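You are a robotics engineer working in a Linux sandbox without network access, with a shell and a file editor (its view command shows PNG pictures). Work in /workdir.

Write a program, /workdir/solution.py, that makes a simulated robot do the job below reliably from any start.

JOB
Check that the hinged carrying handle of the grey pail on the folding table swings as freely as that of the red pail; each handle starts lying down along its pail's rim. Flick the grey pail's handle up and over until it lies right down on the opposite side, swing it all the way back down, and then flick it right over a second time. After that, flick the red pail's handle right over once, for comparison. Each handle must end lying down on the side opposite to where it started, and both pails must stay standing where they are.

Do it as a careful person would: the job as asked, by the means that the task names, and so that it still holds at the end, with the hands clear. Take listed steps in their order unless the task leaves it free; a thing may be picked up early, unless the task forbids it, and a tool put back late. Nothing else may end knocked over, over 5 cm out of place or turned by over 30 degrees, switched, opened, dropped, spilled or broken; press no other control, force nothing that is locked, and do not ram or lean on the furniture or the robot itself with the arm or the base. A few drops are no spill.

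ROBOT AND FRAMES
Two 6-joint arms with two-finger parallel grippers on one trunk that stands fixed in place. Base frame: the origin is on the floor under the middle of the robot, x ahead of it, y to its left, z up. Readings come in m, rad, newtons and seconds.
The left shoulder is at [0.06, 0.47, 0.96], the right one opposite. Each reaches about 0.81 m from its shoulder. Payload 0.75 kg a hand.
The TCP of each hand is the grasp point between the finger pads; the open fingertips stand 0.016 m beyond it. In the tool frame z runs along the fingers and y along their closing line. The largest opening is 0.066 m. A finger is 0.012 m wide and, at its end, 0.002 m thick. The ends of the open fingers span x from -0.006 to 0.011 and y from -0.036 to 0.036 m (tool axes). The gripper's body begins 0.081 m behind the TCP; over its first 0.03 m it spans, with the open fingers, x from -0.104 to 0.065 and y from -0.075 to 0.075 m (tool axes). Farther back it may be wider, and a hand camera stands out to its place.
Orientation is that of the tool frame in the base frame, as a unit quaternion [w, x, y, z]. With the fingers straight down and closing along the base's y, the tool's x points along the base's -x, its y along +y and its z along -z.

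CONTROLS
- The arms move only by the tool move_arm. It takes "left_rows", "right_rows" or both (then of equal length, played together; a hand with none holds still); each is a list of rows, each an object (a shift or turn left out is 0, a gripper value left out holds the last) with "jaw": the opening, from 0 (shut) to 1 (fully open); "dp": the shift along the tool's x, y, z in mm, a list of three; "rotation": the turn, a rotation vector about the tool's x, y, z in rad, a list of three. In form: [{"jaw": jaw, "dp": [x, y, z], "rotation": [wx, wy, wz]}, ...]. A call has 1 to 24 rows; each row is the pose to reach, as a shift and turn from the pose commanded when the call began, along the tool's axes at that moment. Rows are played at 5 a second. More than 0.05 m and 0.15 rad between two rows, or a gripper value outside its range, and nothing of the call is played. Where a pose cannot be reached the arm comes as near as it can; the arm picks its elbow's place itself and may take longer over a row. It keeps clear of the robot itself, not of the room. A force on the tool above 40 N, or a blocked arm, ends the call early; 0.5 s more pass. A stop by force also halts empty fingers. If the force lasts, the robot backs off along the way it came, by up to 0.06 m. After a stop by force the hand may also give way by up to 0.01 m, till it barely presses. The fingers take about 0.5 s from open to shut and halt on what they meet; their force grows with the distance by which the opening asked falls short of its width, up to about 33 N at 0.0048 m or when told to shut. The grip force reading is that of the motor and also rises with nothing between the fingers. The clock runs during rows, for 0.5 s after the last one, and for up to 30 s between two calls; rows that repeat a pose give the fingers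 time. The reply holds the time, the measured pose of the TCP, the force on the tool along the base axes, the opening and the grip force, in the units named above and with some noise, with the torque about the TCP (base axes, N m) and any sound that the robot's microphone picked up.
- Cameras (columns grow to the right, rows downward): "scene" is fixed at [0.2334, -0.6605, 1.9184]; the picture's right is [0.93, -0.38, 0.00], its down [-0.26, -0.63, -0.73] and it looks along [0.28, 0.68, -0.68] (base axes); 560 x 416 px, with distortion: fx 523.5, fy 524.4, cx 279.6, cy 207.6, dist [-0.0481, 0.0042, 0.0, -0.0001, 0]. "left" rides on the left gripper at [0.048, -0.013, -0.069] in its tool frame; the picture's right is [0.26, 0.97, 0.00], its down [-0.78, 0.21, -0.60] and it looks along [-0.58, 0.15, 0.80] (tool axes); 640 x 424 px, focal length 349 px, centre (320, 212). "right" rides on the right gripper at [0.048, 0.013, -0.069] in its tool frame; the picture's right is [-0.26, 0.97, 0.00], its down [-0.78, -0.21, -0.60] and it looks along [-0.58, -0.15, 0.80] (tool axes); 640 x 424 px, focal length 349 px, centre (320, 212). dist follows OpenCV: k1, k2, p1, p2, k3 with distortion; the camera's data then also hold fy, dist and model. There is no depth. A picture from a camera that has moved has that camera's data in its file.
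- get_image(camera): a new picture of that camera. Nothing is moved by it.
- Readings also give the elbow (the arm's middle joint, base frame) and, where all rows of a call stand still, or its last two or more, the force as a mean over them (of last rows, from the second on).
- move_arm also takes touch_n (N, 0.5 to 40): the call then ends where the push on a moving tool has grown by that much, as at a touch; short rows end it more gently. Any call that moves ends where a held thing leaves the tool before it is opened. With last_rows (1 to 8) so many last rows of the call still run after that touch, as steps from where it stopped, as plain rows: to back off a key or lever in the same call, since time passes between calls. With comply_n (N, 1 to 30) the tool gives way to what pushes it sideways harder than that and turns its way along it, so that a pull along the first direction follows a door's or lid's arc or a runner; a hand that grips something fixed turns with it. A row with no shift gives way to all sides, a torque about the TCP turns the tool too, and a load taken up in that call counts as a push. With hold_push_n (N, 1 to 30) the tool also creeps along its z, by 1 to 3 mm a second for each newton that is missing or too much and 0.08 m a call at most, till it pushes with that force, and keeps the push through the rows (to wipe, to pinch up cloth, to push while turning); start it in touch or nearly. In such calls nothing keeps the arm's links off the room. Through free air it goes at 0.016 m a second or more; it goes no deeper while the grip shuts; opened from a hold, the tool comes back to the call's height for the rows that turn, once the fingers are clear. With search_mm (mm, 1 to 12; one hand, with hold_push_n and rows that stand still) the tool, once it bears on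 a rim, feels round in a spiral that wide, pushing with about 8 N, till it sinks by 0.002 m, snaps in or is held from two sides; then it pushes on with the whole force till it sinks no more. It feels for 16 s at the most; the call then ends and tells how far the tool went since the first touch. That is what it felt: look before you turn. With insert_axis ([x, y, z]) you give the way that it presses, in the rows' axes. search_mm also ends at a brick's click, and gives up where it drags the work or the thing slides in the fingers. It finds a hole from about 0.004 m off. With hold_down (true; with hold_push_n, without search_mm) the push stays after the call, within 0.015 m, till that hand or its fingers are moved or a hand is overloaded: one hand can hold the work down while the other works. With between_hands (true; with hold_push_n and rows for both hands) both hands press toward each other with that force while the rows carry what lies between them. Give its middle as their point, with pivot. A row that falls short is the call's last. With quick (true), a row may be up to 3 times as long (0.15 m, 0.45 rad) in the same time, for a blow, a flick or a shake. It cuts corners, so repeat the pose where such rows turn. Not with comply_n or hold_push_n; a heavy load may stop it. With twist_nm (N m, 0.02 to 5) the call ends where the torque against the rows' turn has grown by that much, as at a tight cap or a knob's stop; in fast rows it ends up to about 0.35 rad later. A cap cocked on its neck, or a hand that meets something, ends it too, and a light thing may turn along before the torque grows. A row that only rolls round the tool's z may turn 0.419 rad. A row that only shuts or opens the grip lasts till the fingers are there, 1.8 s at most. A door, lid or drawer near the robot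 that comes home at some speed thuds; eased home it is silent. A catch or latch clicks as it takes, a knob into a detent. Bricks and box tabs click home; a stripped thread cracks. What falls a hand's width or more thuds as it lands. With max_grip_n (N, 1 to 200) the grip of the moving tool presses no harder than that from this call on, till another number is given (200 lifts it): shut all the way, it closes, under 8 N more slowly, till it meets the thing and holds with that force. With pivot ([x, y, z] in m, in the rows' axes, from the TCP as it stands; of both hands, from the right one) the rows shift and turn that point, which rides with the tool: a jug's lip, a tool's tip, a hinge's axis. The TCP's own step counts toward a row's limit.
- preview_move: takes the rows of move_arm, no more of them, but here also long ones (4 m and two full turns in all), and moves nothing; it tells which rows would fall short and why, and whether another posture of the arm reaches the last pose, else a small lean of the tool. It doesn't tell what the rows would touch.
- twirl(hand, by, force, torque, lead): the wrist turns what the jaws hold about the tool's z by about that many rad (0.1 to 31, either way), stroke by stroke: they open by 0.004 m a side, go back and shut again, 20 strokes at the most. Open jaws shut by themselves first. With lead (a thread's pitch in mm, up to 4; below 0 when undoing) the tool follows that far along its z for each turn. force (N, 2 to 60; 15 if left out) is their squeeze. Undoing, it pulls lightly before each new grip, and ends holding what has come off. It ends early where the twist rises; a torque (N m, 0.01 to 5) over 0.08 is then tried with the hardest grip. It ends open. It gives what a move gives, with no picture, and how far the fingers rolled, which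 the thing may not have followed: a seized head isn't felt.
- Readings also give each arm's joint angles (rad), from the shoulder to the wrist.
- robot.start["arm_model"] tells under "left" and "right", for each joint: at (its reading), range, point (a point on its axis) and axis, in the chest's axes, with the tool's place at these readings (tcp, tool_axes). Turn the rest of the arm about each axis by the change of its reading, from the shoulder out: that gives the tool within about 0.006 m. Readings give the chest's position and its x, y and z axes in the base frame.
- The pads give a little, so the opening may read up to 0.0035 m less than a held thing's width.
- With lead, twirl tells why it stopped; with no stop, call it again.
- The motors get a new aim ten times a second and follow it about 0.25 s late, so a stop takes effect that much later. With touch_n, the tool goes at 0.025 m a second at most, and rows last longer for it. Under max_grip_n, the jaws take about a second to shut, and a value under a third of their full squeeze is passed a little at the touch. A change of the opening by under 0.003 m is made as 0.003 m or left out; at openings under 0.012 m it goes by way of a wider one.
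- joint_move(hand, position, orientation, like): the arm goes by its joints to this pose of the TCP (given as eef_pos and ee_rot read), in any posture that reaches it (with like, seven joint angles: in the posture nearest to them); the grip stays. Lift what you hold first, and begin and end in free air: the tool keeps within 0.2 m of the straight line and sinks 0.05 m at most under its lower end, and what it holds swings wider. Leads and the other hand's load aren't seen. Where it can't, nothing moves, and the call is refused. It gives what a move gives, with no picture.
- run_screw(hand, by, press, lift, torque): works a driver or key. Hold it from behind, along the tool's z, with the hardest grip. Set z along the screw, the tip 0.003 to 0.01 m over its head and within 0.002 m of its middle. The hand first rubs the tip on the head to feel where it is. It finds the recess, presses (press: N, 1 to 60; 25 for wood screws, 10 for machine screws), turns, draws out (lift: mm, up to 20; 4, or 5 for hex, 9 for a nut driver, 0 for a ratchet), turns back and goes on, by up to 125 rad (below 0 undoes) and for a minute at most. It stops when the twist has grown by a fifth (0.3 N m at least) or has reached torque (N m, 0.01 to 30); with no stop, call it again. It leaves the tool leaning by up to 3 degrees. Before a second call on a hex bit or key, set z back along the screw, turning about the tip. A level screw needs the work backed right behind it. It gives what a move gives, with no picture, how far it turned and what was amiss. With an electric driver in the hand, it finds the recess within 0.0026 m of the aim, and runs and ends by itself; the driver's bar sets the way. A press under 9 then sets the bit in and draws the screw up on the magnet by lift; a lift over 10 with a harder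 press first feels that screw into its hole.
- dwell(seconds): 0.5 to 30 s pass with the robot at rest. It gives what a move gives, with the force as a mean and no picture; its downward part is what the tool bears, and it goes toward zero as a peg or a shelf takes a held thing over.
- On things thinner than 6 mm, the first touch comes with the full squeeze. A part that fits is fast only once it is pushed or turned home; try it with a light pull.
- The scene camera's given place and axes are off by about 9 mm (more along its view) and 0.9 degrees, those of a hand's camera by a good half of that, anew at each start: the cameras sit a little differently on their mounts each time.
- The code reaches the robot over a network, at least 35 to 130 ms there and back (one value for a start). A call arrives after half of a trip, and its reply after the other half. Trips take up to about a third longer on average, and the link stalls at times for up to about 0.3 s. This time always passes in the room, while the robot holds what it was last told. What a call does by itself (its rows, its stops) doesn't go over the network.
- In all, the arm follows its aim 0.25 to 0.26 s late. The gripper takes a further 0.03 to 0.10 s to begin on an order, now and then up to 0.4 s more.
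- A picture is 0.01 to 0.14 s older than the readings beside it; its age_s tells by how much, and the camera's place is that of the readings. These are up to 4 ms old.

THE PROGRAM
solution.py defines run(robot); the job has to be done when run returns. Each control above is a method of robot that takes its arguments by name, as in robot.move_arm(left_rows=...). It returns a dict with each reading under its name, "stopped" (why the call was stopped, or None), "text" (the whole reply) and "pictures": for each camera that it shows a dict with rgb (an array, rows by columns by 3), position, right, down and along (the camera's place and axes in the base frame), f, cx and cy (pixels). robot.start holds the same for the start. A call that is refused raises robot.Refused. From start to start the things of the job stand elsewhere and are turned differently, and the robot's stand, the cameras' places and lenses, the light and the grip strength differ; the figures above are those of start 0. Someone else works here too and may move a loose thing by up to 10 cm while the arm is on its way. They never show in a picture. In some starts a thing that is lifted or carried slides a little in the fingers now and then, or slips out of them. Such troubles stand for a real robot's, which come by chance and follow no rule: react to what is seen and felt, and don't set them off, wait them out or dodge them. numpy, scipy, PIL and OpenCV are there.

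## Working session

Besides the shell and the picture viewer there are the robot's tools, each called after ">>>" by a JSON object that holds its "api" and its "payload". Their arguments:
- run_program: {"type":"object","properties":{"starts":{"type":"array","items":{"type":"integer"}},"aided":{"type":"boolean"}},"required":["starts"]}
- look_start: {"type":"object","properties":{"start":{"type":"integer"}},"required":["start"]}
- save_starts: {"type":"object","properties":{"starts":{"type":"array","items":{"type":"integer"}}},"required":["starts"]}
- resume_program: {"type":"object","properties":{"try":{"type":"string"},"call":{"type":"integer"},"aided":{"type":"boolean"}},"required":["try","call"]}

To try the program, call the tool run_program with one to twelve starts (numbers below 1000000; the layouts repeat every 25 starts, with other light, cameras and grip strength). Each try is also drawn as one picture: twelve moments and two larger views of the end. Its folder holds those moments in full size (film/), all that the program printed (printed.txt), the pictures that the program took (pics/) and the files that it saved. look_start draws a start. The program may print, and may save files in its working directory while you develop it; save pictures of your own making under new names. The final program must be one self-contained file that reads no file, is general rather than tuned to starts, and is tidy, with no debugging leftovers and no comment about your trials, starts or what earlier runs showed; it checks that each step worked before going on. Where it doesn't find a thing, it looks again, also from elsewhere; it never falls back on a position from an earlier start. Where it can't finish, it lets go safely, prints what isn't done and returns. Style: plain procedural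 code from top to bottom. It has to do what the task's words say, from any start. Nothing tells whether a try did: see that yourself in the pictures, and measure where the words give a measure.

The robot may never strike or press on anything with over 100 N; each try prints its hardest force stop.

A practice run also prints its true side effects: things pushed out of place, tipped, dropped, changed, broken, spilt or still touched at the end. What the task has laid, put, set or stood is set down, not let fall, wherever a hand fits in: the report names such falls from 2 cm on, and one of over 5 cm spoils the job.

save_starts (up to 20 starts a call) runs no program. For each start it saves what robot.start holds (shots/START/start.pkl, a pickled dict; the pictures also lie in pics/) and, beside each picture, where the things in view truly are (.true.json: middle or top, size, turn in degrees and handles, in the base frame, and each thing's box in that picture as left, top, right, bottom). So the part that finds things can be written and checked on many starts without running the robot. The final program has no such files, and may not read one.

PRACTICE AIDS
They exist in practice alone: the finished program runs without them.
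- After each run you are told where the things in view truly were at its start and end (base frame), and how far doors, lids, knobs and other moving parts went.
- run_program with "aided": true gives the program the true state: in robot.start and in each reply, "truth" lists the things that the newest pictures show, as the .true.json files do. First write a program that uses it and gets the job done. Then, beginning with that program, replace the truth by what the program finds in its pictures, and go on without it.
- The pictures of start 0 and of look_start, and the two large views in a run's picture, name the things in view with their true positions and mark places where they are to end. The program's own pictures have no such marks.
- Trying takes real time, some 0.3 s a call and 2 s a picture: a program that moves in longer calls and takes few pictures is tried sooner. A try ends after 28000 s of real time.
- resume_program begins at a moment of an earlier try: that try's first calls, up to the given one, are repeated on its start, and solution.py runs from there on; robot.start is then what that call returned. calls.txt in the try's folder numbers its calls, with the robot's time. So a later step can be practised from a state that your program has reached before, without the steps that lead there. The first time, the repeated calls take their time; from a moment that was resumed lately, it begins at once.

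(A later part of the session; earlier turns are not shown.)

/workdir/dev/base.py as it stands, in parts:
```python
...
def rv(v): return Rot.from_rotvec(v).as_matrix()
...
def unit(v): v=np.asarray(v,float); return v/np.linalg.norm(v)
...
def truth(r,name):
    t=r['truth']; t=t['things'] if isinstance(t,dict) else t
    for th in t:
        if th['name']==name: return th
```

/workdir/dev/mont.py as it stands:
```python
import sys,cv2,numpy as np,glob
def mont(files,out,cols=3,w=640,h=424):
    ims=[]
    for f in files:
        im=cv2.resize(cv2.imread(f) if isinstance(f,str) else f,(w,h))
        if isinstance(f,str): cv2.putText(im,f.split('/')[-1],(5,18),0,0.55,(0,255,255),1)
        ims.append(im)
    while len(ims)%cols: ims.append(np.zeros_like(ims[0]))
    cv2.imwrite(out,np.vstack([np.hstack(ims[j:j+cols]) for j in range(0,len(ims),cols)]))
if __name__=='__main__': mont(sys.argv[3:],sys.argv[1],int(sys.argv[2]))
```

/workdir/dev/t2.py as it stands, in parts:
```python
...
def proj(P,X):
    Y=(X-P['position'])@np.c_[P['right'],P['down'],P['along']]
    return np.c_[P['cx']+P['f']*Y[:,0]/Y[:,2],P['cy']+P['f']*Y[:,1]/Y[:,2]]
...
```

View /tmp/a.png

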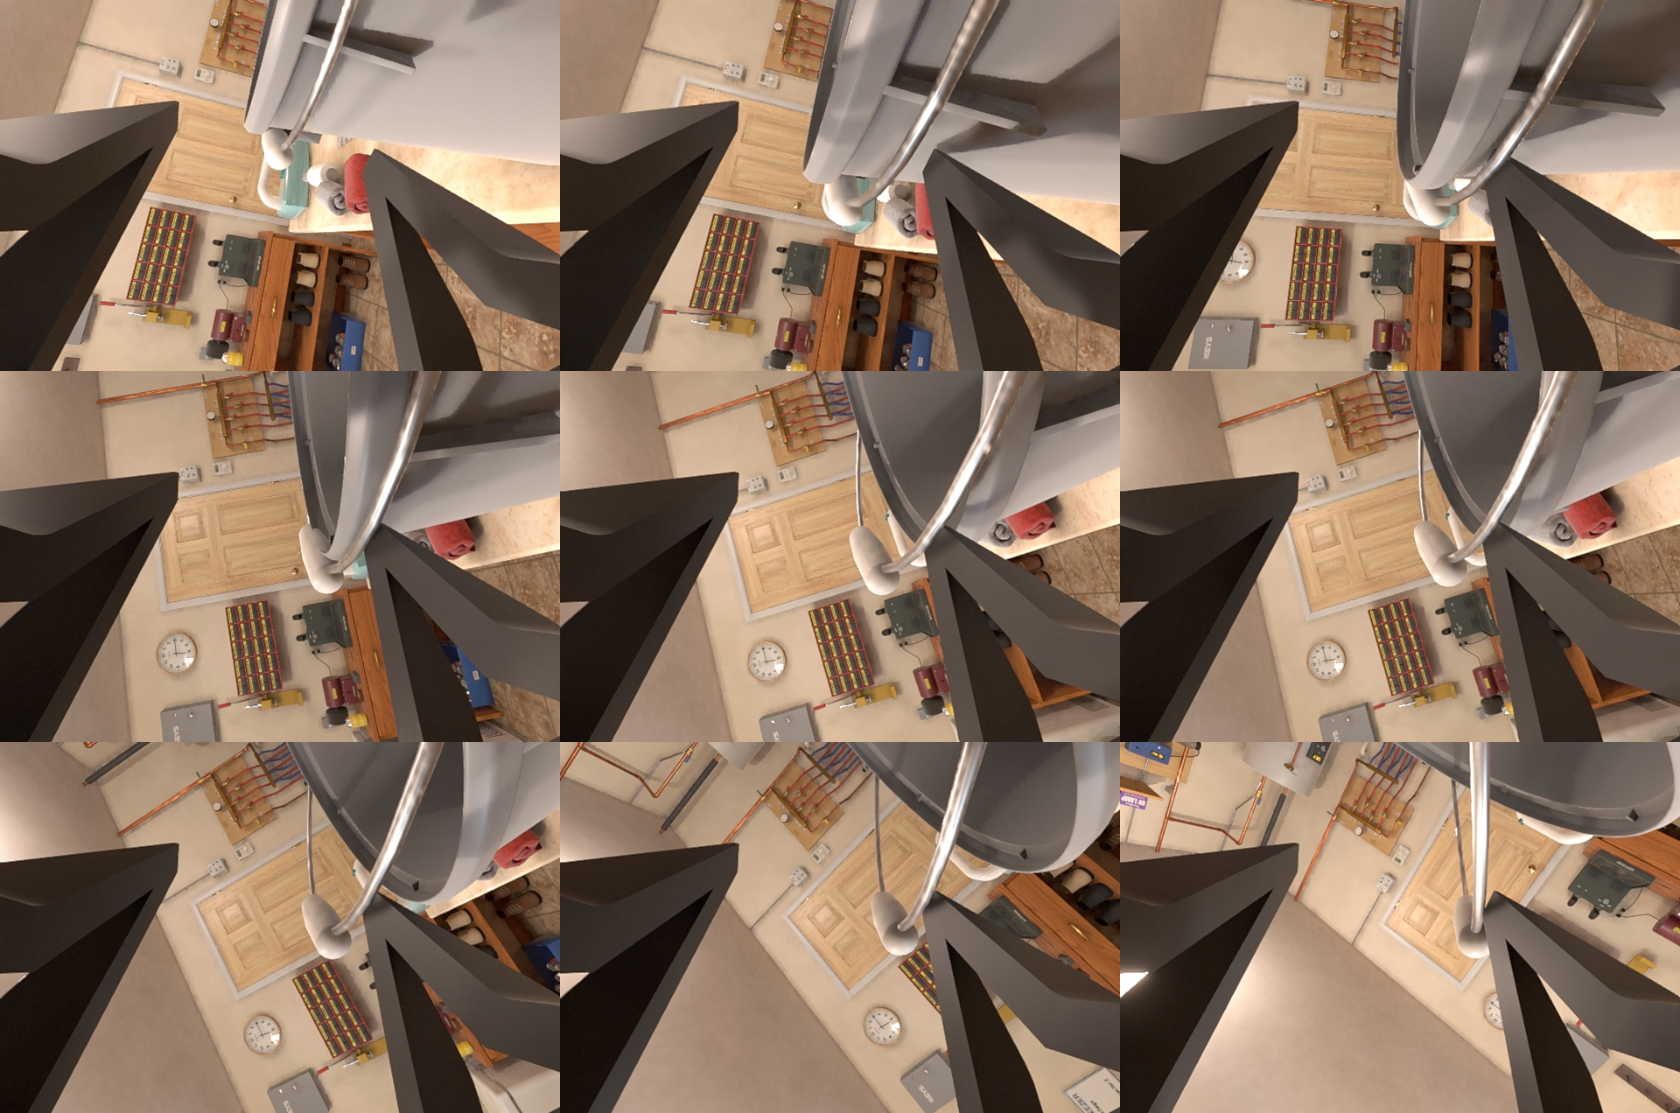

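```bash
cd /workdir/dev; cat > trk.py <<'E'
from base import *
G=dict(Ro=0.113,Ri=0.109,zt=0.020,zb=0.007,rr=0.002,sp=0.010,sw=0.25,rt=0.104,rb=0.088,zf=-0.22,
       w0=0.123,w1=0.123,w2=0.124,w3=0.125,w4=0.126,wr=0.002,Ru=0.120,Lr=0.045,r1=0.010,r2=0.009,
       lo=0.120,lw=0.014,lt=0.014,lb=-0.016,bo=0.112,bz=-0.035)
def contours(eye,th,G):
    "edge points, tangents, group, in the pail frame; th: handle elevation from +x (rad)"
    out=[]
    def add(X,g,T=None):
        out.append((X,np.gradient(X,axis=0) if T is None else np.broadcast_to(T,X.shape),np.full(len(X),g)))
    Z=np.array([0,0,1.0])
    ps=np.linspace(0,2*np.pi,120,endpoint=False)
    er=np.c_[np.cos(ps),np.sin(ps),0*ps]
    bump=G['sp']*np.exp(-((ps-np.pi)/G['sw'])**2)
    dr=er@eye-G['Ro'];dz=eye[2]-0.014
    nr,nz=np.abs(dz)+0*dr,-dr*np.sign(dz)
    k=np.hypot(nr,nz);nr,nz=nr/k,nz/k
    for sg in (1,-1):
        r=np.where(sg*nr>0,G['Ro']-G['rr'],G['Ri']+G['rr'])+sg*nr*G['rr']+bump
        z=np.where(sg*nz>0,G['zt']-G['rr'],G['zb']+G['rr'])+sg*nz*G['rr']
        under=sg*nz<0
        r=np.where(under,G['Ro']+bump,r);z=np.where(under,G['zb'],z)
        X=er*r[:,None]+Z*z[:,None]
        T=np.gradient(er*(G['Ro']+bump)[:,None],axis=0)
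        keep=~(under&(dr<0))
        out.append((X[keep],T[keep],np.where(under,1,0)[keep]))
    slope=(G['rt']-G['rb'])/(0.0-G['zf'])
    d=np.hypot(eye[0],eye[1]);re=G['rt']+slope*eye[2]
    if d>re:
        zs=np.linspace(G['zf']+0.01,-0.045,16)
        for sg in (1,-1):
            a=np.arctan2(eye[1],eye[0])+sg*np.arccos(re/d)
            add(np.c_[(G['rt']+slope*zs)*np.cos(a),(G['rt']+slope*zs)*np.sin(a),zs],2)
        add((er*G['rb']+Z*G['zf'])[::3],3)
        keep=(er[::3]@eye)>re
        out[-1]=tuple(v[keep] for v in out[-1])
    U=np.array([np.cos(th),0,np.sin(th)]);A=np.array([0,1.0,0])
    al=np.radians(np.linspace(3,66,22));rw=np.interp(np.degrees(al),[0,17,34,51,68],[G['w%d'%i] for i in range(5)])
    def tube(C,r,g):
        T=np.gradient(C,axis=0);N=np.cross(T,eye-C);N/=np.linalg.norm(N,axis=1)[:,None]
        for sg in (1,-1): add(C+sg*N*np.reshape(r,(-1,1)),g,T)
    for sg in (1,-1): tube(np.outer(rw*np.sin(al),U)+np.outer(sg*rw*np.cos(al),A),G['wr'],4)
    s=np.linspace(-0.88,0.88,14)
    tube(G['Ru']*U+np.outer(s*G['Lr'],A),G['r1']+(G['r2']-G['r1'])*s**2,5)
    for sg in (1,-1):
        e=np.linspace(-0.6,0.6,4);C=G['Ru']*U+sg*G['Lr']*A
        v=unit((eye-C)*[1,0,1]);w=np.cross(A,v);far=np.sign(sg*(eye-C)[1])
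        add(C+G['r2']*0.8*(np.outer(np.sin(e),w)-far*np.outer(np.cos(e),v)),6)
    t=np.linspace(0.15,0.85,5)[:,None]
    for sg in (1,-1):
        if sg*eye[1]>G['lo']:
            c=np.array([[x,sg*G['lo'],z] for x,z in ((-G['lw'],G['lt']),(G['lw'],G['lt']),(G['lw'],G['lb']),(-G['lw'],G['lb']))])
            for i in range(4): add(c[i]+t*(c[(i+1)%4]-c[i]),7)
    for a in np.radians(np.arange(30,360,60)):
        e=np.array([np.sin(a),np.cos(a),0])
        tube(e*G['bo']+np.outer(np.linspace(G['bz']+0.004,0.003,6),Z),0.0013,8)
    X,T,g=(np.concatenate(v) for v in zip(*out))
    return X,T,g
def hidden(eye,X,G):
    slope=(G['rt']-G['rb'])/(0.0-G['zf'])
    D=X-eye;r0=G['rt']+slope*eye[2]
    a=D[:,0]**2+D[:,1]**2-(slope*D[:,2])**2;b=D[:,:2]@eye[:2]-r0*slope*D[:,2];c=eye[0]**2+eye[1]**2-r0**2
    disc=b*b-a*c;h=np.zeros(len(X),bool);L=np.linalg.norm(D,axis=1)
    for sg in (1,-1):
        t=(-b+sg*np.sqrt(np.maximum(disc,0)))/a;z=eye[2]+t*D[:,2]
        h|=(disc>1e-9)&(t>0)&((1-t)*L>0.012)&(z>G['zf'])&(z<G['zt']-0.001)
    return h
def project(P,Y):
    x=Y[...,:2]/np.maximum(Y[...,2:],1e-3)
    if 'dist' in P:
        r2=np.minimum((x**2).sum(-1,keepdims=True),2);x=x*(1+P['dist'][0]*r2+P['dist'][1]*r2**2)
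    return x*[P['f'],P.get('fy',P['f'])]+[P['cx']-0.5,P['cy']-0.5]
def logim(P):
    if 'log' not in P: P['log']=cv2.GaussianBlur(np.log(P['rgb'].astype(np.float32)+20),(0,0),0.7)
    return P['log']
def samples(P,e,C,th,G,mask=None,groups=None):
    X,T,g=contours(e,th,G)
    Y=(X-e)@C;uv=project(P,Y);T=T/np.linalg.norm(T,axis=1)[:,None]
    t=project(P,Y+1e-4*T@C)-uv;tl=np.linalg.norm(t,axis=1);t/=tl[:,None]+1e-12
    H,W=P['rgb'].shape[:2]
    ok=(Y[:,2]>0.03)&(uv[:,0]>2)&(uv[:,0]<W-3)&(uv[:,1]>2)&(uv[:,1]<H-3)&(~hidden(e,X,G)|(g==2)|(g==3))
    if groups is not None: ok&=np.isin(g,groups)
    if mask is not None:
        ij=np.clip(uv.astype(int),0,[W-1,H-1]);ok&=~mask[ij[:,1],ij[:,0]]
    return X,uv,np.c_[-t[:,1],t[:,0]],g,ok
def profiles(P,uv,n,K,mask=None):
    s=np.arange(-K-1,K+2);t=np.c_[n[:,1],-n[:,0]]
    xy=(uv[:,None]+s[None,:,None]*n[:,None]).astype(np.float32)
    I=sum(cv2.remap(logim(P),(xy+(k*t[:,None])).astype(np.float32),None,cv2.INTER_LINEAR,borderMode=cv2.BORDER_REPLICATE) for k in (-3,-1,1,3))/4
    D=(I[:,2:]-I[:,:-2])/2
    m=D.mean(2);g=np.sqrt(m**2+4*((D-m[...,None])**2).sum(2))
    if mask is not None: g*=1-cv2.remap(mask.astype(np.float32),xy[:,1:-1].copy(),None,cv2.INTER_NEAREST,borderMode=cv2.BORDER_CONSTANT,borderValue=1)
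    return g
def moved(e,C,d,o):
    "camera shifted by d[:3] and turned by d[3:] about the point o"
    M=rv(d[3:6]);return o+M@(e-o)+d[:3],M@C
def jac(P,e,C,X,n,o):
    u0=project(P,(X-e)@C);J=[]
    for k in range(6):
        d=np.zeros(6);d[k]=1e-5;e1,C1=moved(e,C,d,o)
        J.append(((project(P,(X-e1)@C1)-u0)*n).sum(1)/1e-5)
    return np.array(J).T
from scipy.ndimage import gaussian_filter1d,maximum_filter1d
def edginess(g):
    L=g/(g+0.03)
    return L-gaussian_filter1d(L,4,axis=1,mode='nearest')
def coarse(P,e,C,th,G,sig,mask=None,K=40,groups=None,rng=None):
    rng=rng or np.random.default_rng(0)
    X,uv,n,g,ok=samples(P,e,C,th,G,mask,groups);X,uv,n=X[ok],uv[ok],n[ok]
    L=edginess(profiles(P,uv,n,K,mask));J=jac(P,e,C,X,n,e)
    rows=np.arange(len(X))*(2*K+1)
    D=rng.normal(size=(3000,6))*sig
    for blur,keep in ((5,150),(3.5,100),(2.5,60),(1.5,40),(1,20),(0.7,1)):
        B=gaussian_filter1d(maximum_filter1d(L,int(blur)*2-1 if blur>=2 else 1,axis=1),blur*0.6,axis=1);B[:,0]=B[:,-1]=B.mean()
        S=B.ravel()[np.clip(np.rint(D@J.T).astype(int)+K,0,2*K)+rows].sum(1)-0.5*((D/sig)**2).sum(1)
        top=D[np.argsort(-S)[:keep]]
        Lc=np.linalg.cholesky(np.linalg.inv(J.T@J/len(X)/(blur*0.8)**2*6+np.diag(4/sig**2)))
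        D=np.r_[top,top[rng.integers(len(top),size=2500)]+rng.normal(size=(2500,6))@Lc.T*1.5]
    return moved(e,C,top[0],e)
def matches(P,e,C,th,G,K,mask=None,groups=None):
    X,uv,n,g,ok=samples(P,e,C,th,G,mask,groups)
    p=profiles(P,uv[ok],n[ok],K+1,mask);s=np.arange(-K,K+1)
    c=p[:,1:-1];pk=(c>=p[:,:-2])&(c>p[:,2:])
    w=pk*c/(c+0.03)*np.exp(-0.5*(s/(0.7*K))**2);i=w.argmax(1);r=np.arange(len(i))
    a,b,d=p[r,i],p[r,i+1],p[r,i+2]
    off=s[i]+np.clip(0.5*(a-d)/np.minimum(a-2*b+d,-1e-9),-0.5,0.5)
    return X[ok],uv[ok],n[ok],g[ok],off,(w[r,i]>0)*(b/(b+0.03))**2,ok
def fine(P,e,C,th,G,e0,C0,sig,mask=None,Ks=(5,4,3,3,2,2),groups=None):
    for K in Ks:
        X,uv,n,g,off,w,ok=matches(P,e,C,th,G,K,mask,groups)
        J=jac(P,e,C,X,n,e);d0=np.r_[e-e0,Rot.from_matrix(C@C0.T).as_rotvec()];d=np.zeros(6)
        for it in range(3):
            W=w/(1+((off-J@d)/(0.4*K))**2)/4
            H=J.T@(J*W[:,None])+np.diag(1/sig**2)
            d=np.linalg.solve(H,J.T@(W*off)-d0/sig**2)
        e,C=moved(e,C,d,e)
    return e,C,np.linalg.inv(H),float((w*(np.abs(off)<1.2)).mean())
def draw(P,e,C,th,G,mask=None,z=1):
    im=(255*(P['rgb'][:,:,::-1]/255.)**0.8).astype(np.uint8)
    if z!=1: im=cv2.resize(im,None,fx=z,fy=z,interpolation=cv2.INTER_CUBIC)
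    X,uv,n,g,ok=samples(P,e,C,th,G,mask)
    col=[(0,255,0),(0,200,200),(255,255,0),(255,128,0),(255,0,255),(255,0,0),(255,0,0),(0,128,255),(0,255,255)]
    for p,k in zip(uv[ok],g[ok]): cv2.circle(im,tuple(int(round(((v+0.5)*z-0.5)*8)) for v in p),9,col[k],-1,cv2.LINE_AA,3)
    return im
def pailframe(t):
    a=np.array(t['axis'],float);a=unit(a*[1,1,0]);return np.array(t['pivot']),np.c_[np.cross(a,[0,0,1]),a,[0,0,1]]
def camin(P,c,F): return F.T@(P['position']-c),F.T@Rot.from_matrix(np.c_[P['right'],P['down'],P['along']]).as_matrix()
def fingermask(pics):
    S=np.array([p['rgb'].max(2) for p in pics]);m=(np.percentile(S,60,axis=0)<105).astype(np.uint8)
    m=cv2.morphologyEx(m,cv2.MORPH_OPEN,np.ones((5,5)))
    return cv2.dilate(m,np.ones((9,9)))>0
E
cat > t4.py <<'E'
from trk import *
from mont import mont
import time
log=pickle.load(open('../runs/003_start0/log.pkl','rb'))
mk={'left':np.zeros((424,640),np.uint8),'right':np.zeros((424,640),np.uint8)}
cv2.fillPoly(mk['left'],[np.array([[0,130],[208,110],[210,148],[40,424],[0,424]]),np.array([[430,165],[640,285],[640,424],[435,424],[410,195]])],1)
cv2.fillPoly(mk['right'],[np.array([[0,255],[185,157],[207,192],[157,424],[0,424]]),np.array([[450,87],[640,90],[640,424],[620,424],[450,138]])],1)
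mk={k:v>0 for k,v in mk.items()}
if __name__=='__main__':
  views=[];ims=[]
  sig=np.array([0.008]*3+[0.04]*3)
  for r in log:
    h=list(r['pictures'])[0];P=r['pictures'][h]
    t=truth(r,'well pail handle' if h=='left' else 'flush pail handle');c,F=pailframe(t)
    th=np.radians(90-t['now']);e0,C0=camin(P,c,F);t0=time.time()
    e,C=coarse(P,e0,C0,th,G,sig,mk[h],K=50)
    e,C=coarse(P,e,C,th,G,sig/2,mk[h],K=25)
    e,C,cov,q=fine(P,e,C,th,G,e0,C0,sig,mk[h])
    print(h,(F@(e-e0)*1000).round(1),np.degrees(F@Rot.from_matrix(C@C0.T).as_rotvec()).round(1),round(q,2),round(time.time()-t0,2))
    ims.append(draw(P,e,C,th,G,mk[h]));views.append((h,P,e,C,th,e0,C0))
  mont([ims[i] for i in (1,2,3,4,5,6,7,9,11,12,13,15)],'/tmp/a.png',3)
  pickle.dump(views,open('views.pkl','wb'))
E
python3 t4.py
```

```text
left [ 0.5 -5.7 -6.4] [-0.4 -0.1  0.7] 0.41 0.12
left [ 0.6 -5.2 -0.7] [-0.1  0.4  0.5] 0.42 0.1
left [ 3.4 -2.2 -0.3] [ 0.4  0.9 -1. ] 0.41 0.09
left [ 4.9 -1.9 -8.1] [-0.1 -0.2  0.5] 0.42 0.09
left [ 0.9 -7.3 -3.4] [-1.4 -1.5 -0.7] 0.42 0.09
left [-3.5 -6.   2.6] [1.9 0.7 0.7] 0.41 0.08
left [-3.8 -6.4 -2.4] [0.9 0.8 1.9] 0.44 0.1
left [-7.1 -2.8  0.8] [-2.2 -0.5 -0.5] 0.44 0.09
right [ 11.5   5.3 -10.5] [ 1.4  1.5 -0.5] 0.5 0.08
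right [  8.8   8.6 -10.9] [ 1.7  1.5 -1.9] 0.52 0.08
right [ 10.   -2.7 -15.2] [2.2 1.3 0.9] 0.53 0.09
right [17.   9.1 -8.7] [ 0.8  2.6 -3.2] 0.5 0.08
right [10.9 10.1 -9.6] [ 3.3 -2.3 -0.1] 0.52 0.08
right [2.4 3.8 8.1] [-0.   4.1 -1.7] 0.4 0.09
right [ 5.2 13.5 -0.8] [-1.5  3.8 -1.9] 0.53 0.08
right [2.3 5.9 3.4] [ 2.8  0.6 -0.1] 0.44 0.08
```

View /tmp/a.png

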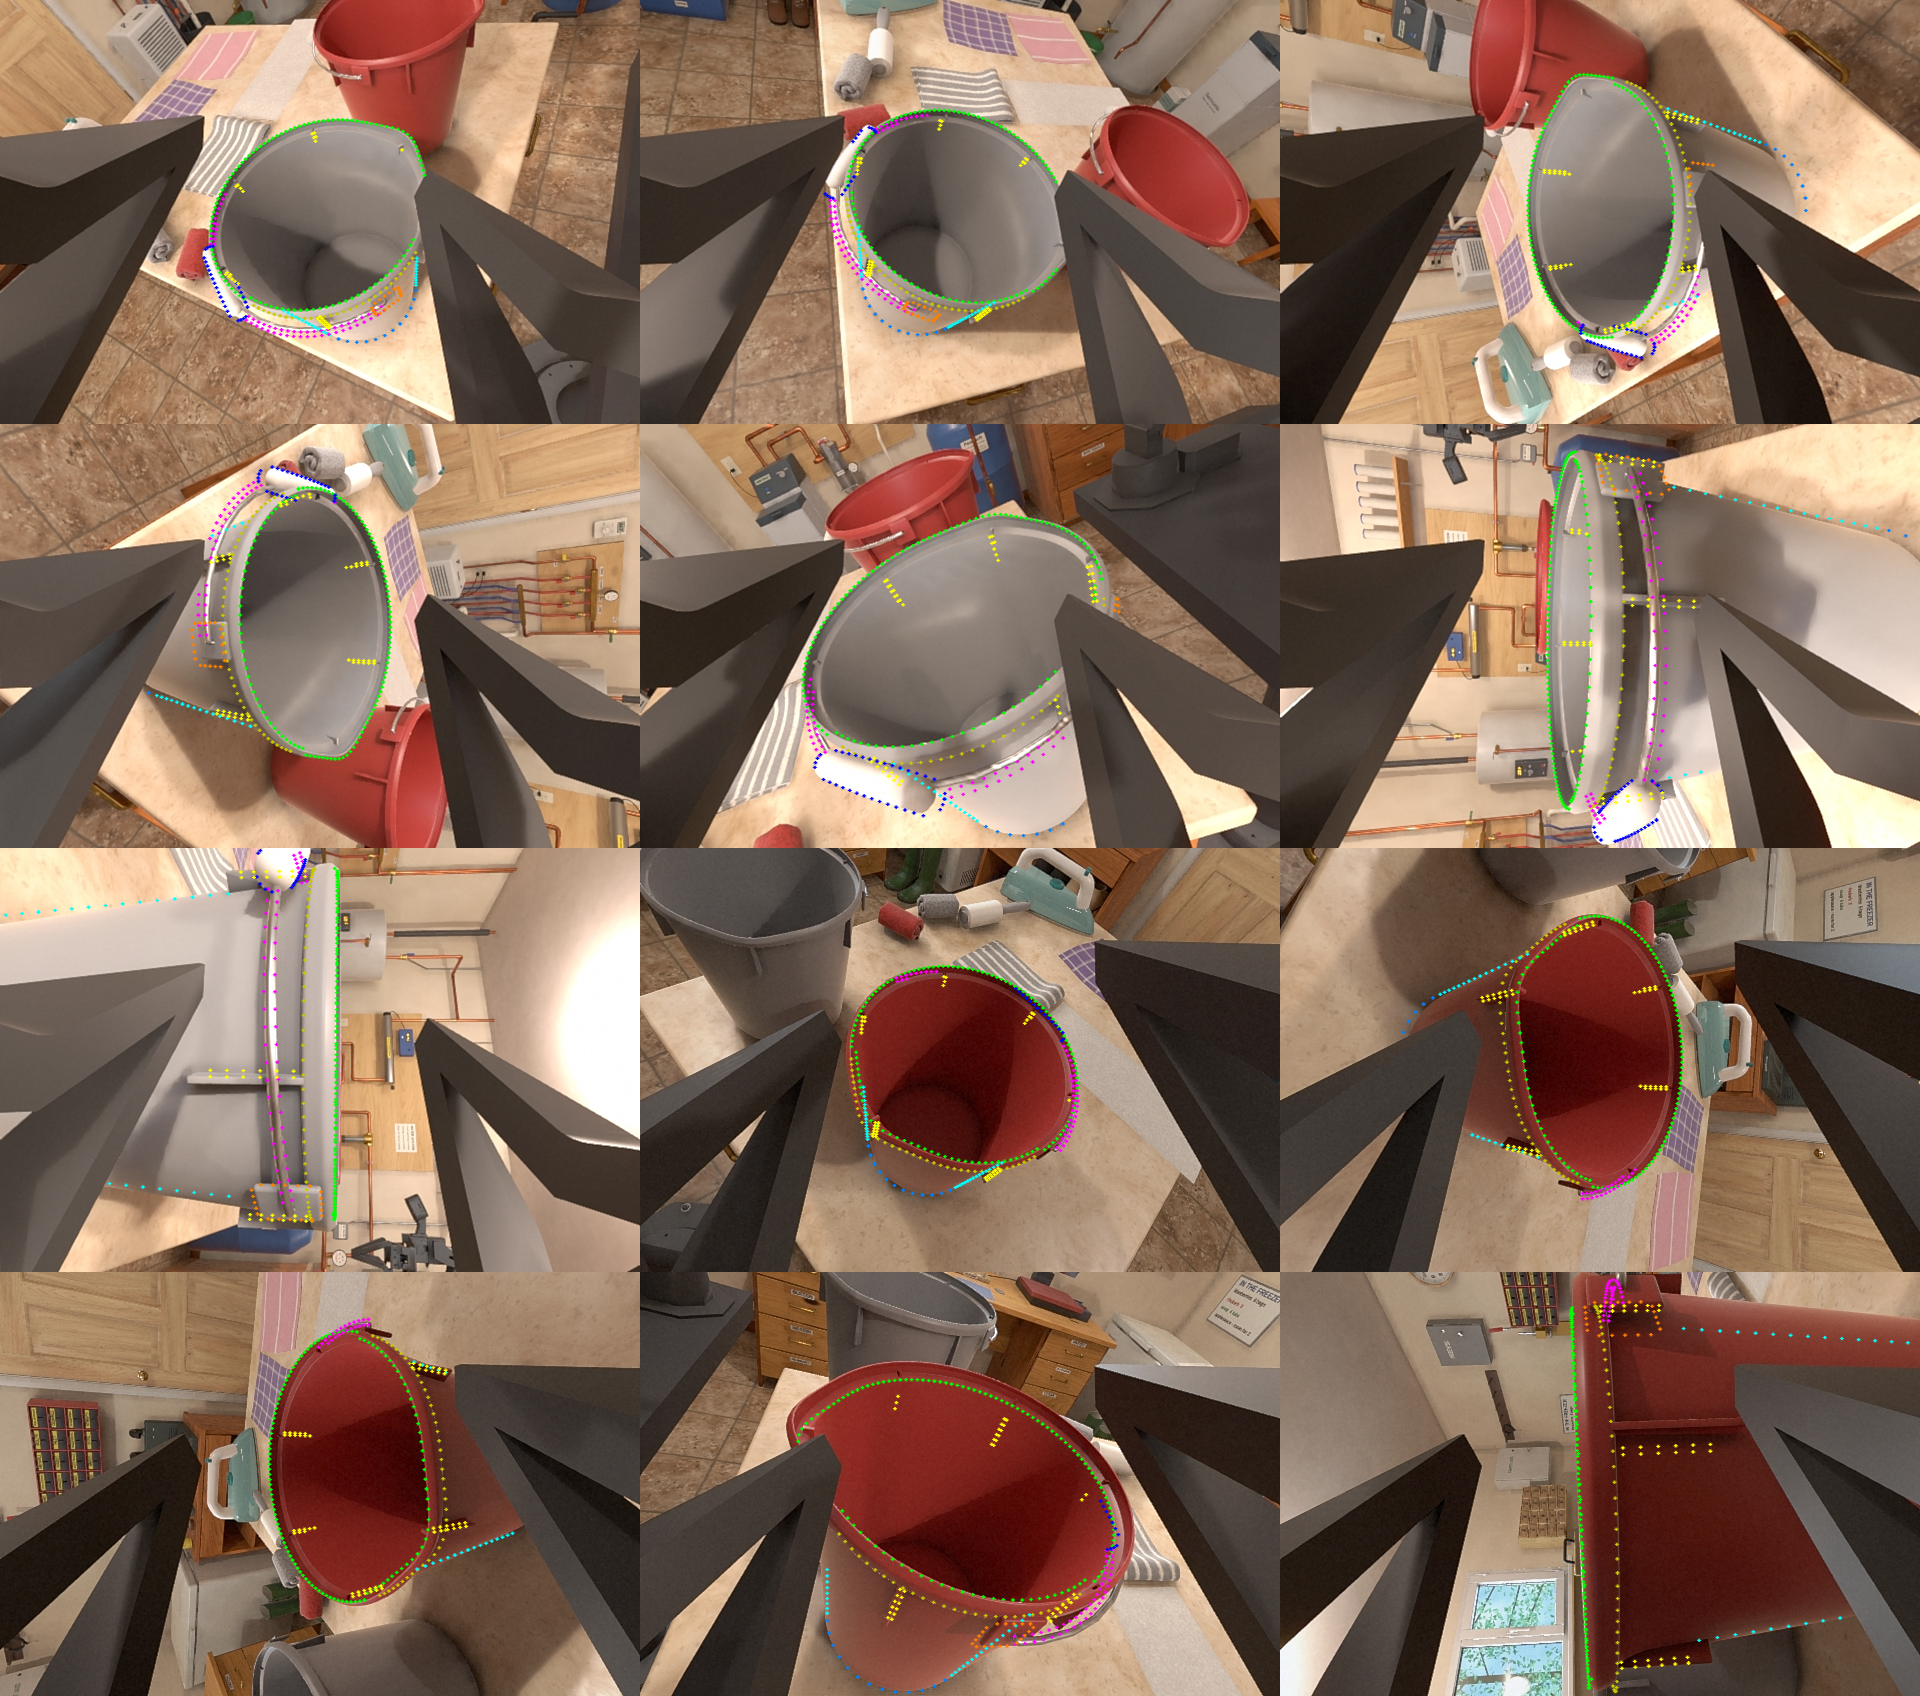

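```bash
cd /workdir/dev; python3 - <<'E'
s=open('trk.py').read()
a=s.index("def hidden(");b=s.index("def project(")
s=s[:a]+'''def hidden(eye,X,G,g):
    D=X-eye;h=np.zeros(len(X),bool);L=np.linalg.norm(D,axis=1)
    lip=np.where(g<=1,0.03,0.002)
    for r,slope,z0,z1,tol in ((G['rt'],(G['rt']-G['rb'])/-G['zf'],G['zf'],G['zb'],np.where((g==2)|(g==3),9,0.001)),(G['Ro']-0.002,0,G['zb'],G['zt']-0.001,lip)):
        r0=r+slope*eye[2]
        a=D[:,0]**2+D[:,1]**2-(slope*D[:,2])**2;b=D[:,:2]@eye[:2]-r0*slope*D[:,2];c=eye[0]**2+eye[1]**2-r0**2
        disc=b*b-a*c
        for sg in (1,-1):
            t=(-b+sg*np.sqrt(np.maximum(disc,0)))/a;z=eye[2]+t*D[:,2]
            h|=(disc>1e-9)&(t>0)&((1-t)*L>tol)&(z>z0)&(z<z1)
    t=(G['zb']-eye[2])/D[:,2]
    h|=(g>1)&(t>0)&(t<1)&(np.hypot(*(eye[:2]+t[:,None]*D[:,:2]).T)<G['Ro'])
    return h
'''+s[b:]
s=s.replace("(~hidden(e,X,G)|(g==2)|(g==3))","~hidden(e,X,G,g)")
open('trk.py','w').write(s)
E
cat > ba.py <<'E'
from trk import *
from t4 import mk
from mont import mont
import sys
def bundle(views,G,free,Ks=(5,4,4,3,3,3,2,2,2,2)):
    G=dict(G);sig=np.array([0.008]*3+[0.04]*3);G0=dict(G)
    for K in Ks:
        nf=len(free);H=np.zeros((nf+6*len(views),)*2);B=np.zeros(len(H))
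        for i,(h,P,e,C,th,e0,C0) in enumerate(views):
            X,uv,n,g,off,w,ok=matches(P,e,C,th,G,K,mk[h] if isinstance(h,str) else h)
            Jg=[]
            for k in free:
                G1=dict(G);G1[k]+=1e-6;X1=contours(e,th,G1)[0]
                Jg.append(((project(P,(X1[ok]-e)@C)-uv)*n).sum(1)/1e-6 if len(X1)==len(ok) else 0*off)
            J=np.c_[np.array(Jg).T,jac(P,e,C,X,n,e)];W=w/(1+(off/(0.5*K))**2)/2
            ix=np.r_[np.arange(nf),nf+6*i+np.arange(6)]
            H[np.ix_(ix,ix)]+=J.T@(J*W[:,None]);B[ix]+=J.T@(W*off)
            d0=np.r_[e-e0,Rot.from_matrix(C@C0.T).as_rotvec()];H[ix[nf:],ix[nf:]]+=1/sig**2;B[ix[nf:]]-=d0/sig**2
        for j,k in enumerate(free): s=0.2 if k=='sw' else 0.004;H[j,j]+=1/s**2;B[j]-=(G[k]-G0[k])/s**2
        d=np.linalg.solve(H,B)
        for j,k in enumerate(free): G[k]+=d[j]
        views=[(h,P,*moved(e,C,d[nf+6*i:nf+6*i+6],e),th,e0,C0) for i,(h,P,e,C,th,e0,C0) in enumerate(views)]
    sd=np.sqrt(np.diag(np.linalg.inv(H)))
    print({k:(round(G[k],4),round(sd[j]*1000,1)) for j,k in enumerate(free)})
    return views,G
if __name__=='__main__':
    views=pickle.load(open('views.pkl','rb'));views=[v for i,v in enumerate(views) if i not in (13,15)]
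    log=pickle.load(open('../runs/011_start0/log.pkl','rb'))
    sig=np.array([0.005]*3+[0.03]*3)
    for r in [log[i] for i in (0,1,6,10,11)]:
        P=r['pictures']['left'];t=truth(r,'well pail handle');c,F=pailframe(t);th=np.radians(90-t['now']);e0,C0=camin(P,c,F)
        e,C=coarse(P,e0,C0,th,G,sig,mk['left'],K=50);e,C,_,q=fine(P,e,C,th,G,e0,C0,sig,mk['left']);views.append(('left',P,e,C,th,e0,C0))
    G.update(w0=0.121,w1=0.121,w2=0.121,w3=0.122,w4=0.123,Ru=0.118,r2=0.008,r1=0.0095,sw=0.3)
    free=[k for k in G if k not in ('zf','bz','zt')]
    views,G=bundle(views,G,free)
    views,G=bundle(views,G,free)
    print({k:round(float(v),4) for k,v in G.items()})
    for h,P,e,C,th,e0,C0 in views: print(h,((e-e0)*1000).round(1),np.degrees(Rot.from_matrix(C@C0.T).as_rotvec()).round(1))
    mont([draw(P,e,C,th,G,mk[h],1.5) for h,P,e,C,th,_,_ in [views[i] for i in (4,5,6,7,15,17)]],'/tmp/a.png',2,960,636)
E
python3 ba.py
```

```text
{'Ro': (np.float64(0.1161), np.float64(0.4)), 'Ri': (np.float64(0.1125), np.float64(0.5)), 'zb': (np.float64(0.0062), np.float64(0.1)), 'rr': (np.float64(0.0036), np.float64(0.4)), 'sp': (np.float64(0.0088), np.float64(0.2)), 'sw': (np.float64(0.3443), np.float64(10.9)), 'rt': (np.float64(0.1108), np.float64(0.5)), 'rb': (np.float64(0.0866), np.float64(0.5)), 'w0': (np.float64(0.1244), np.float64(0.6)), 'w1': (np.float64(0.1238), np.float64(0.5)), 'w2': (np.float64(0.1246), np.float64(0.5)), 'w3': (np.float64(0.1246), np.float64(0.5)), 'w4': (np.float64(0.1238), np.float64(0.5)), 'wr': (np.float64(0.0016), np.float64(0.0)), 'Ru': (np.float64(0.1233), np.float64(0.5)), 'Lr': (np.float64(0.0437), np.float64(0.5)), 'r1': (np.float64(0.0103), np.float64(0.1)), 'r2': (np.float64(0.0087), np.float64(0.2)), 'lo': (np.float64(0.1216), np.float64(0.5)),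 'lw': (np.float64(0.0144), np.float64(0.3)), 'lt': (np.float64(0.0141), np.float64(0.3)), 'lb': (np.float64(-0.0153), np.float64(0.3)), 'bo': (np.float64(0.1153), np.float64(0.5))}
{'Ro': (np.float64(0.1169), np.float64(0.4)), 'Ri': (np.float64(0.1136), np.float64(0.5)), 'zb': (np.float64(0.0061), np.float64(0.1)), 'rr': (np.float64(0.0033), np.float64(0.4)), 'sp': (np.float64(0.0087), np.float64(0.2)), 'sw': (np.float64(0.3447), np.float64(11.0)), 'rt': (np.float64(0.1116), np.float64(0.5)), 'rb': (np.float64(0.0874), np.float64(0.5)), 'w0': (np.float64(0.1253), np.float64(0.6)), 'w1': (np.float64(0.1248), np.float64(0.5)), 'w2': (np.float64(0.1257), np.float64(0.5)), 'w3': (np.float64(0.1253), np.float64(0.5)), 'w4': (np.float64(0.1247), np.float64(0.5)), 'wr': (np.float64(0.0015), np.float64(0.0)), 'Ru': (np.float64(0.1243), np.float64(0.5)), 'Lr': (np.float64(0.0424), np.float64(0.4)), 'r1': (np.float64(0.0103), np.float64(0.1)), 'r2': (np.float64(0.0091), np.float64(0.2)), 'lo': (np.float64(0.1224), np.float64(0.5)), 'lw': (np.float64(0.0139), np.float64(0.3)), 'lt': (np.float64(0.0139), np.float64(0.3)), 'lb': (np.float64(-0.0155), np.float64(0.3)), 'bo': (np.float64(0.1166), np.float64(0.5))}
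{'Ro': 0.1169, 'Ri': 0.1136, 'zt': 0.02, 'zb': 0.0061, 'rr': 0.0033, 'sp': 0.0087, 'sw': 0.3447, 'rt': 0.1116, 'rb': 0.0874, 'zf': -0.22, 'w0': 0.1253, 'w1': 0.1248, 'w2': 0.1257, 'w3': 0.1253, 'w4': 0.1247, 'wr': 0.0015, 'Ru': 0.1243, 'Lr': 0.0424, 'r1': 0.0103, 'r2': 0.0091, 'lo': 0.1224, 'lw': 0.0139, 'lt': 0.0139, 'lb': -0.0155, 'bo': 0.1166, 'bz': -0.035}
left [-4.   8.1  1. ] [-0.6  0.7  1.3]
left [-6.2  8.   3.7] [-0.5  0.5  1.5]
left [-2.   7.6  2.2] [0.1 0.8 0.7]
left [-0.2  5.3 -0.4] [0.1 0.4 1.4]
left [-5.4  5.2  3.5] [-1.8  0.7 -0.3]
left [-0.2  4.8  2.1] [ 1.3 -0.1  0.9]
left [ 1.9  4.2 -2.1] [ 1.1 -0.3  0.7]
left [-5.5 11.7  0.6] [-1.7  1.5  0.7]
right [-0.4  2.2 -8. ] [ 2.4  1.  -1.7]
right [ 2.7 -2.  -7.1] [ 2.5  1.1 -0.9]
right [ -0.2  -8.6 -13.1] [2.8 0.4 0.9]
right [ 5.9  4.9 -5.4] [ 0.4  1.9 -2.6]
right [ 1.4  6.1 -9.1] [ 3.6 -3.  -0.1]
right [ 3.7  8.1 -1.8] [-1.3  3.6 -1.2]
left [-7.4  4.9 -3.3] [0.7 0.7 0.9]
left [-3.8  5.8 -3.7] [ 0.7  0.7 -0.4]
left [-1.1  6.1 -4.5] [-0.1  0.6  0.4]
left [-2.2  6.7 -4.9] [-0.8  0.3  0.7]
left [-4.6  6.8 -3.4] [-1.5  0.9  0.4]
```

View /tmp/a.png

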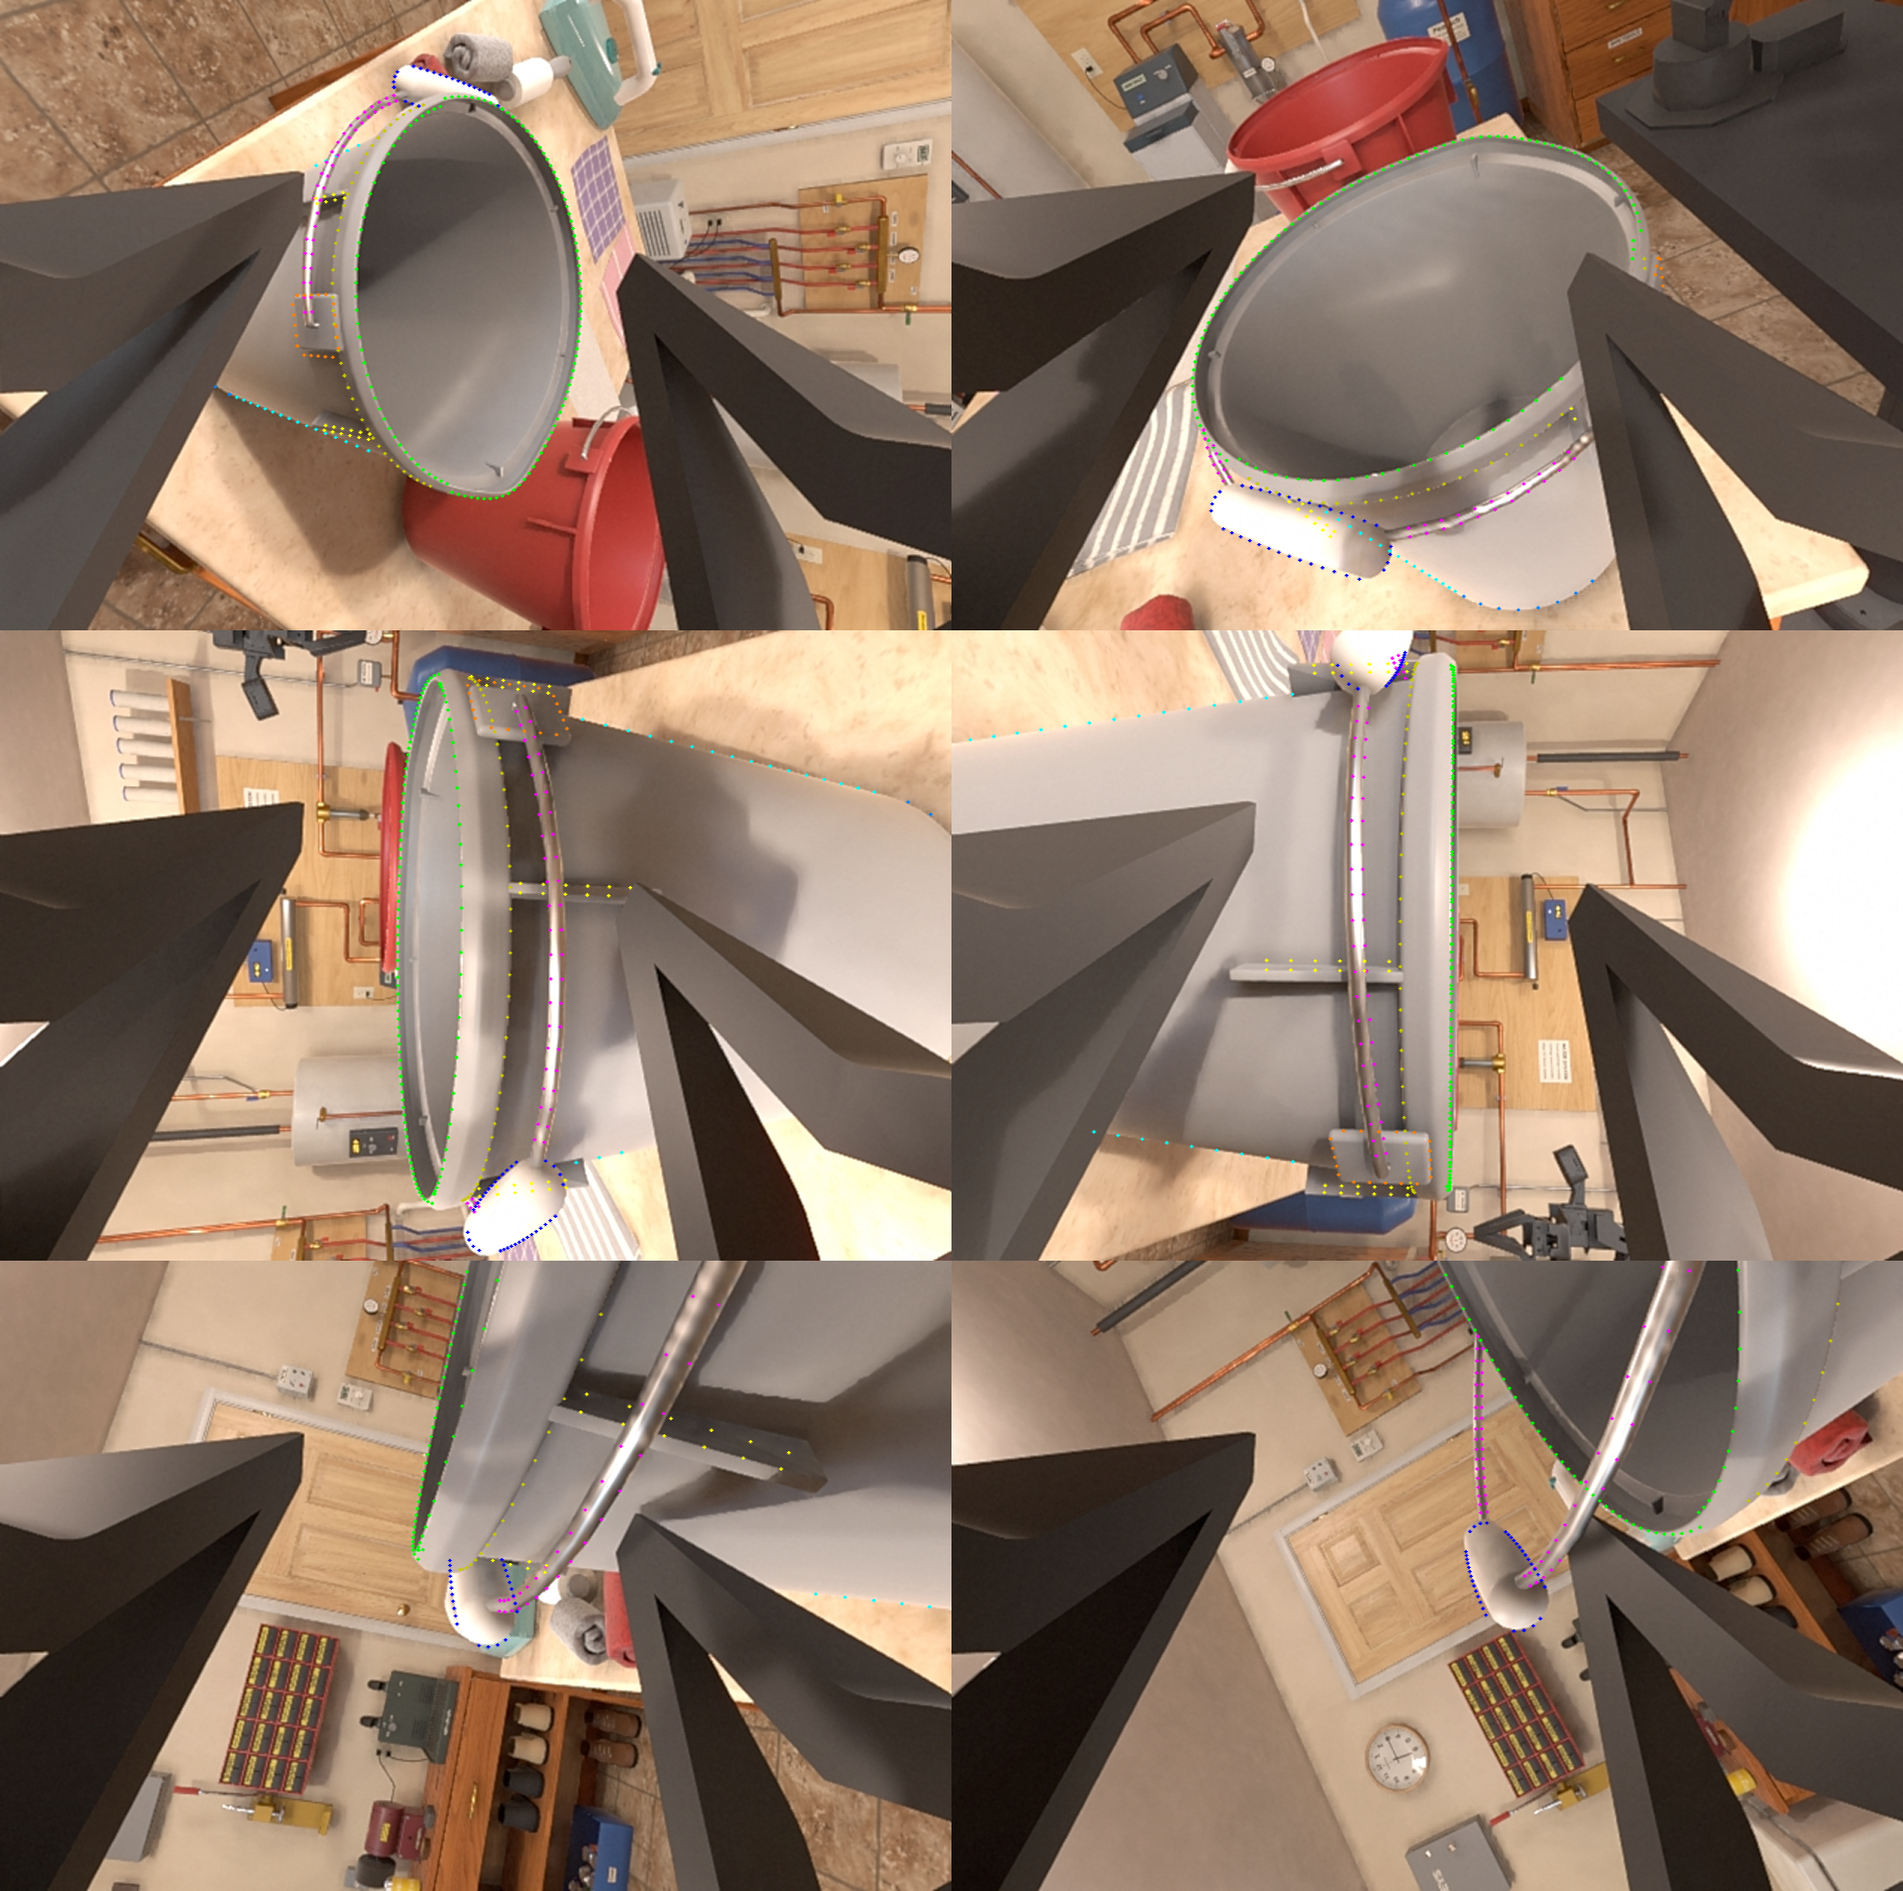

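>>> {"api": "save_starts", "payload": {"starts": [25,26,27,28,29,30,31,32,33,34,35,36,37,38,39,50,51,52,53,54]}}

```text
shots/25: start.pkl, pics/000_scene.true.json, pics/000_right.true.json, pics/000_left.true.json
shots/26: start.pkl, pics/000_scene.true.json, pics/000_right.true.json, pics/000_left.true.json
shots/27: start.pkl, pics/000_scene.true.json, pics/000_right.true.json, pics/000_left.true.json
shots/28: start.pkl, pics/000_scene.true.json, pics/000_right.true.json, pics/000_left.true.json
shots/29: start.pkl, pics/000_scene.true.json, pics/000_right.true.json, pics/000_left.true.json
shots/30: start.pkl, pics/000_scene.true.json, pics/000_right.true.json, pics/000_left.true.json
shots/31: start.pkl, pics/000_scene.true.json, pics/000_right.true.json, pics/000_left.true.json
shots/32: start.pkl, pics/000_scene.true.json, pics/000_right.true.json, pics/000_left.true.json
shots/33: start.pkl, pics/000_scene.true.json, pics/000_right.true.json, pics/000_left.true.json
shots/34: start.pkl, pics/000_scene.true.json, pics/000_right.true.json, pics/000_left.true.json
shots/35: start.pkl, pics/000_scene.true.json, pics/000_right.true.json, pics/000_left.true.json
shots/36: start.pkl, pics/000_scene.true.json, pics/000_right.true.json, pics/000_left.true.json
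shots/37: start.pkl, pics/000_scene.true.json, pics/000_right.true.json, pics/000_left.true.json
shots/38: start.pkl, pics/000_scene.true.json, pics/000_right.true.json, pics/000_left.true.json
shots/39: start.pkl, pics/000_scene.true.json, pics/000_right.true.json, pics/000_left.true.json
shots/50: start.pkl, pics/000_scene.true.json, pics/000_right.true.json, pics/000_left.true.json
shots/51: start.pkl, pics/000_scene.true.json, pics/000_right.true.json, pics/000_left.true.json
shots/52: start.pkl, pics/000_scene.true.json, pics/000_right.true.json, pics/000_left.true.json
shots/53: start.pkl, pics/000_scene.true.json, pics/000_right.true.json, pics/000_left.true.json
shots/54: start.pkl, pics/000_scene.true.json, pics/000_right.true.json, pics/000_left.true.json
```

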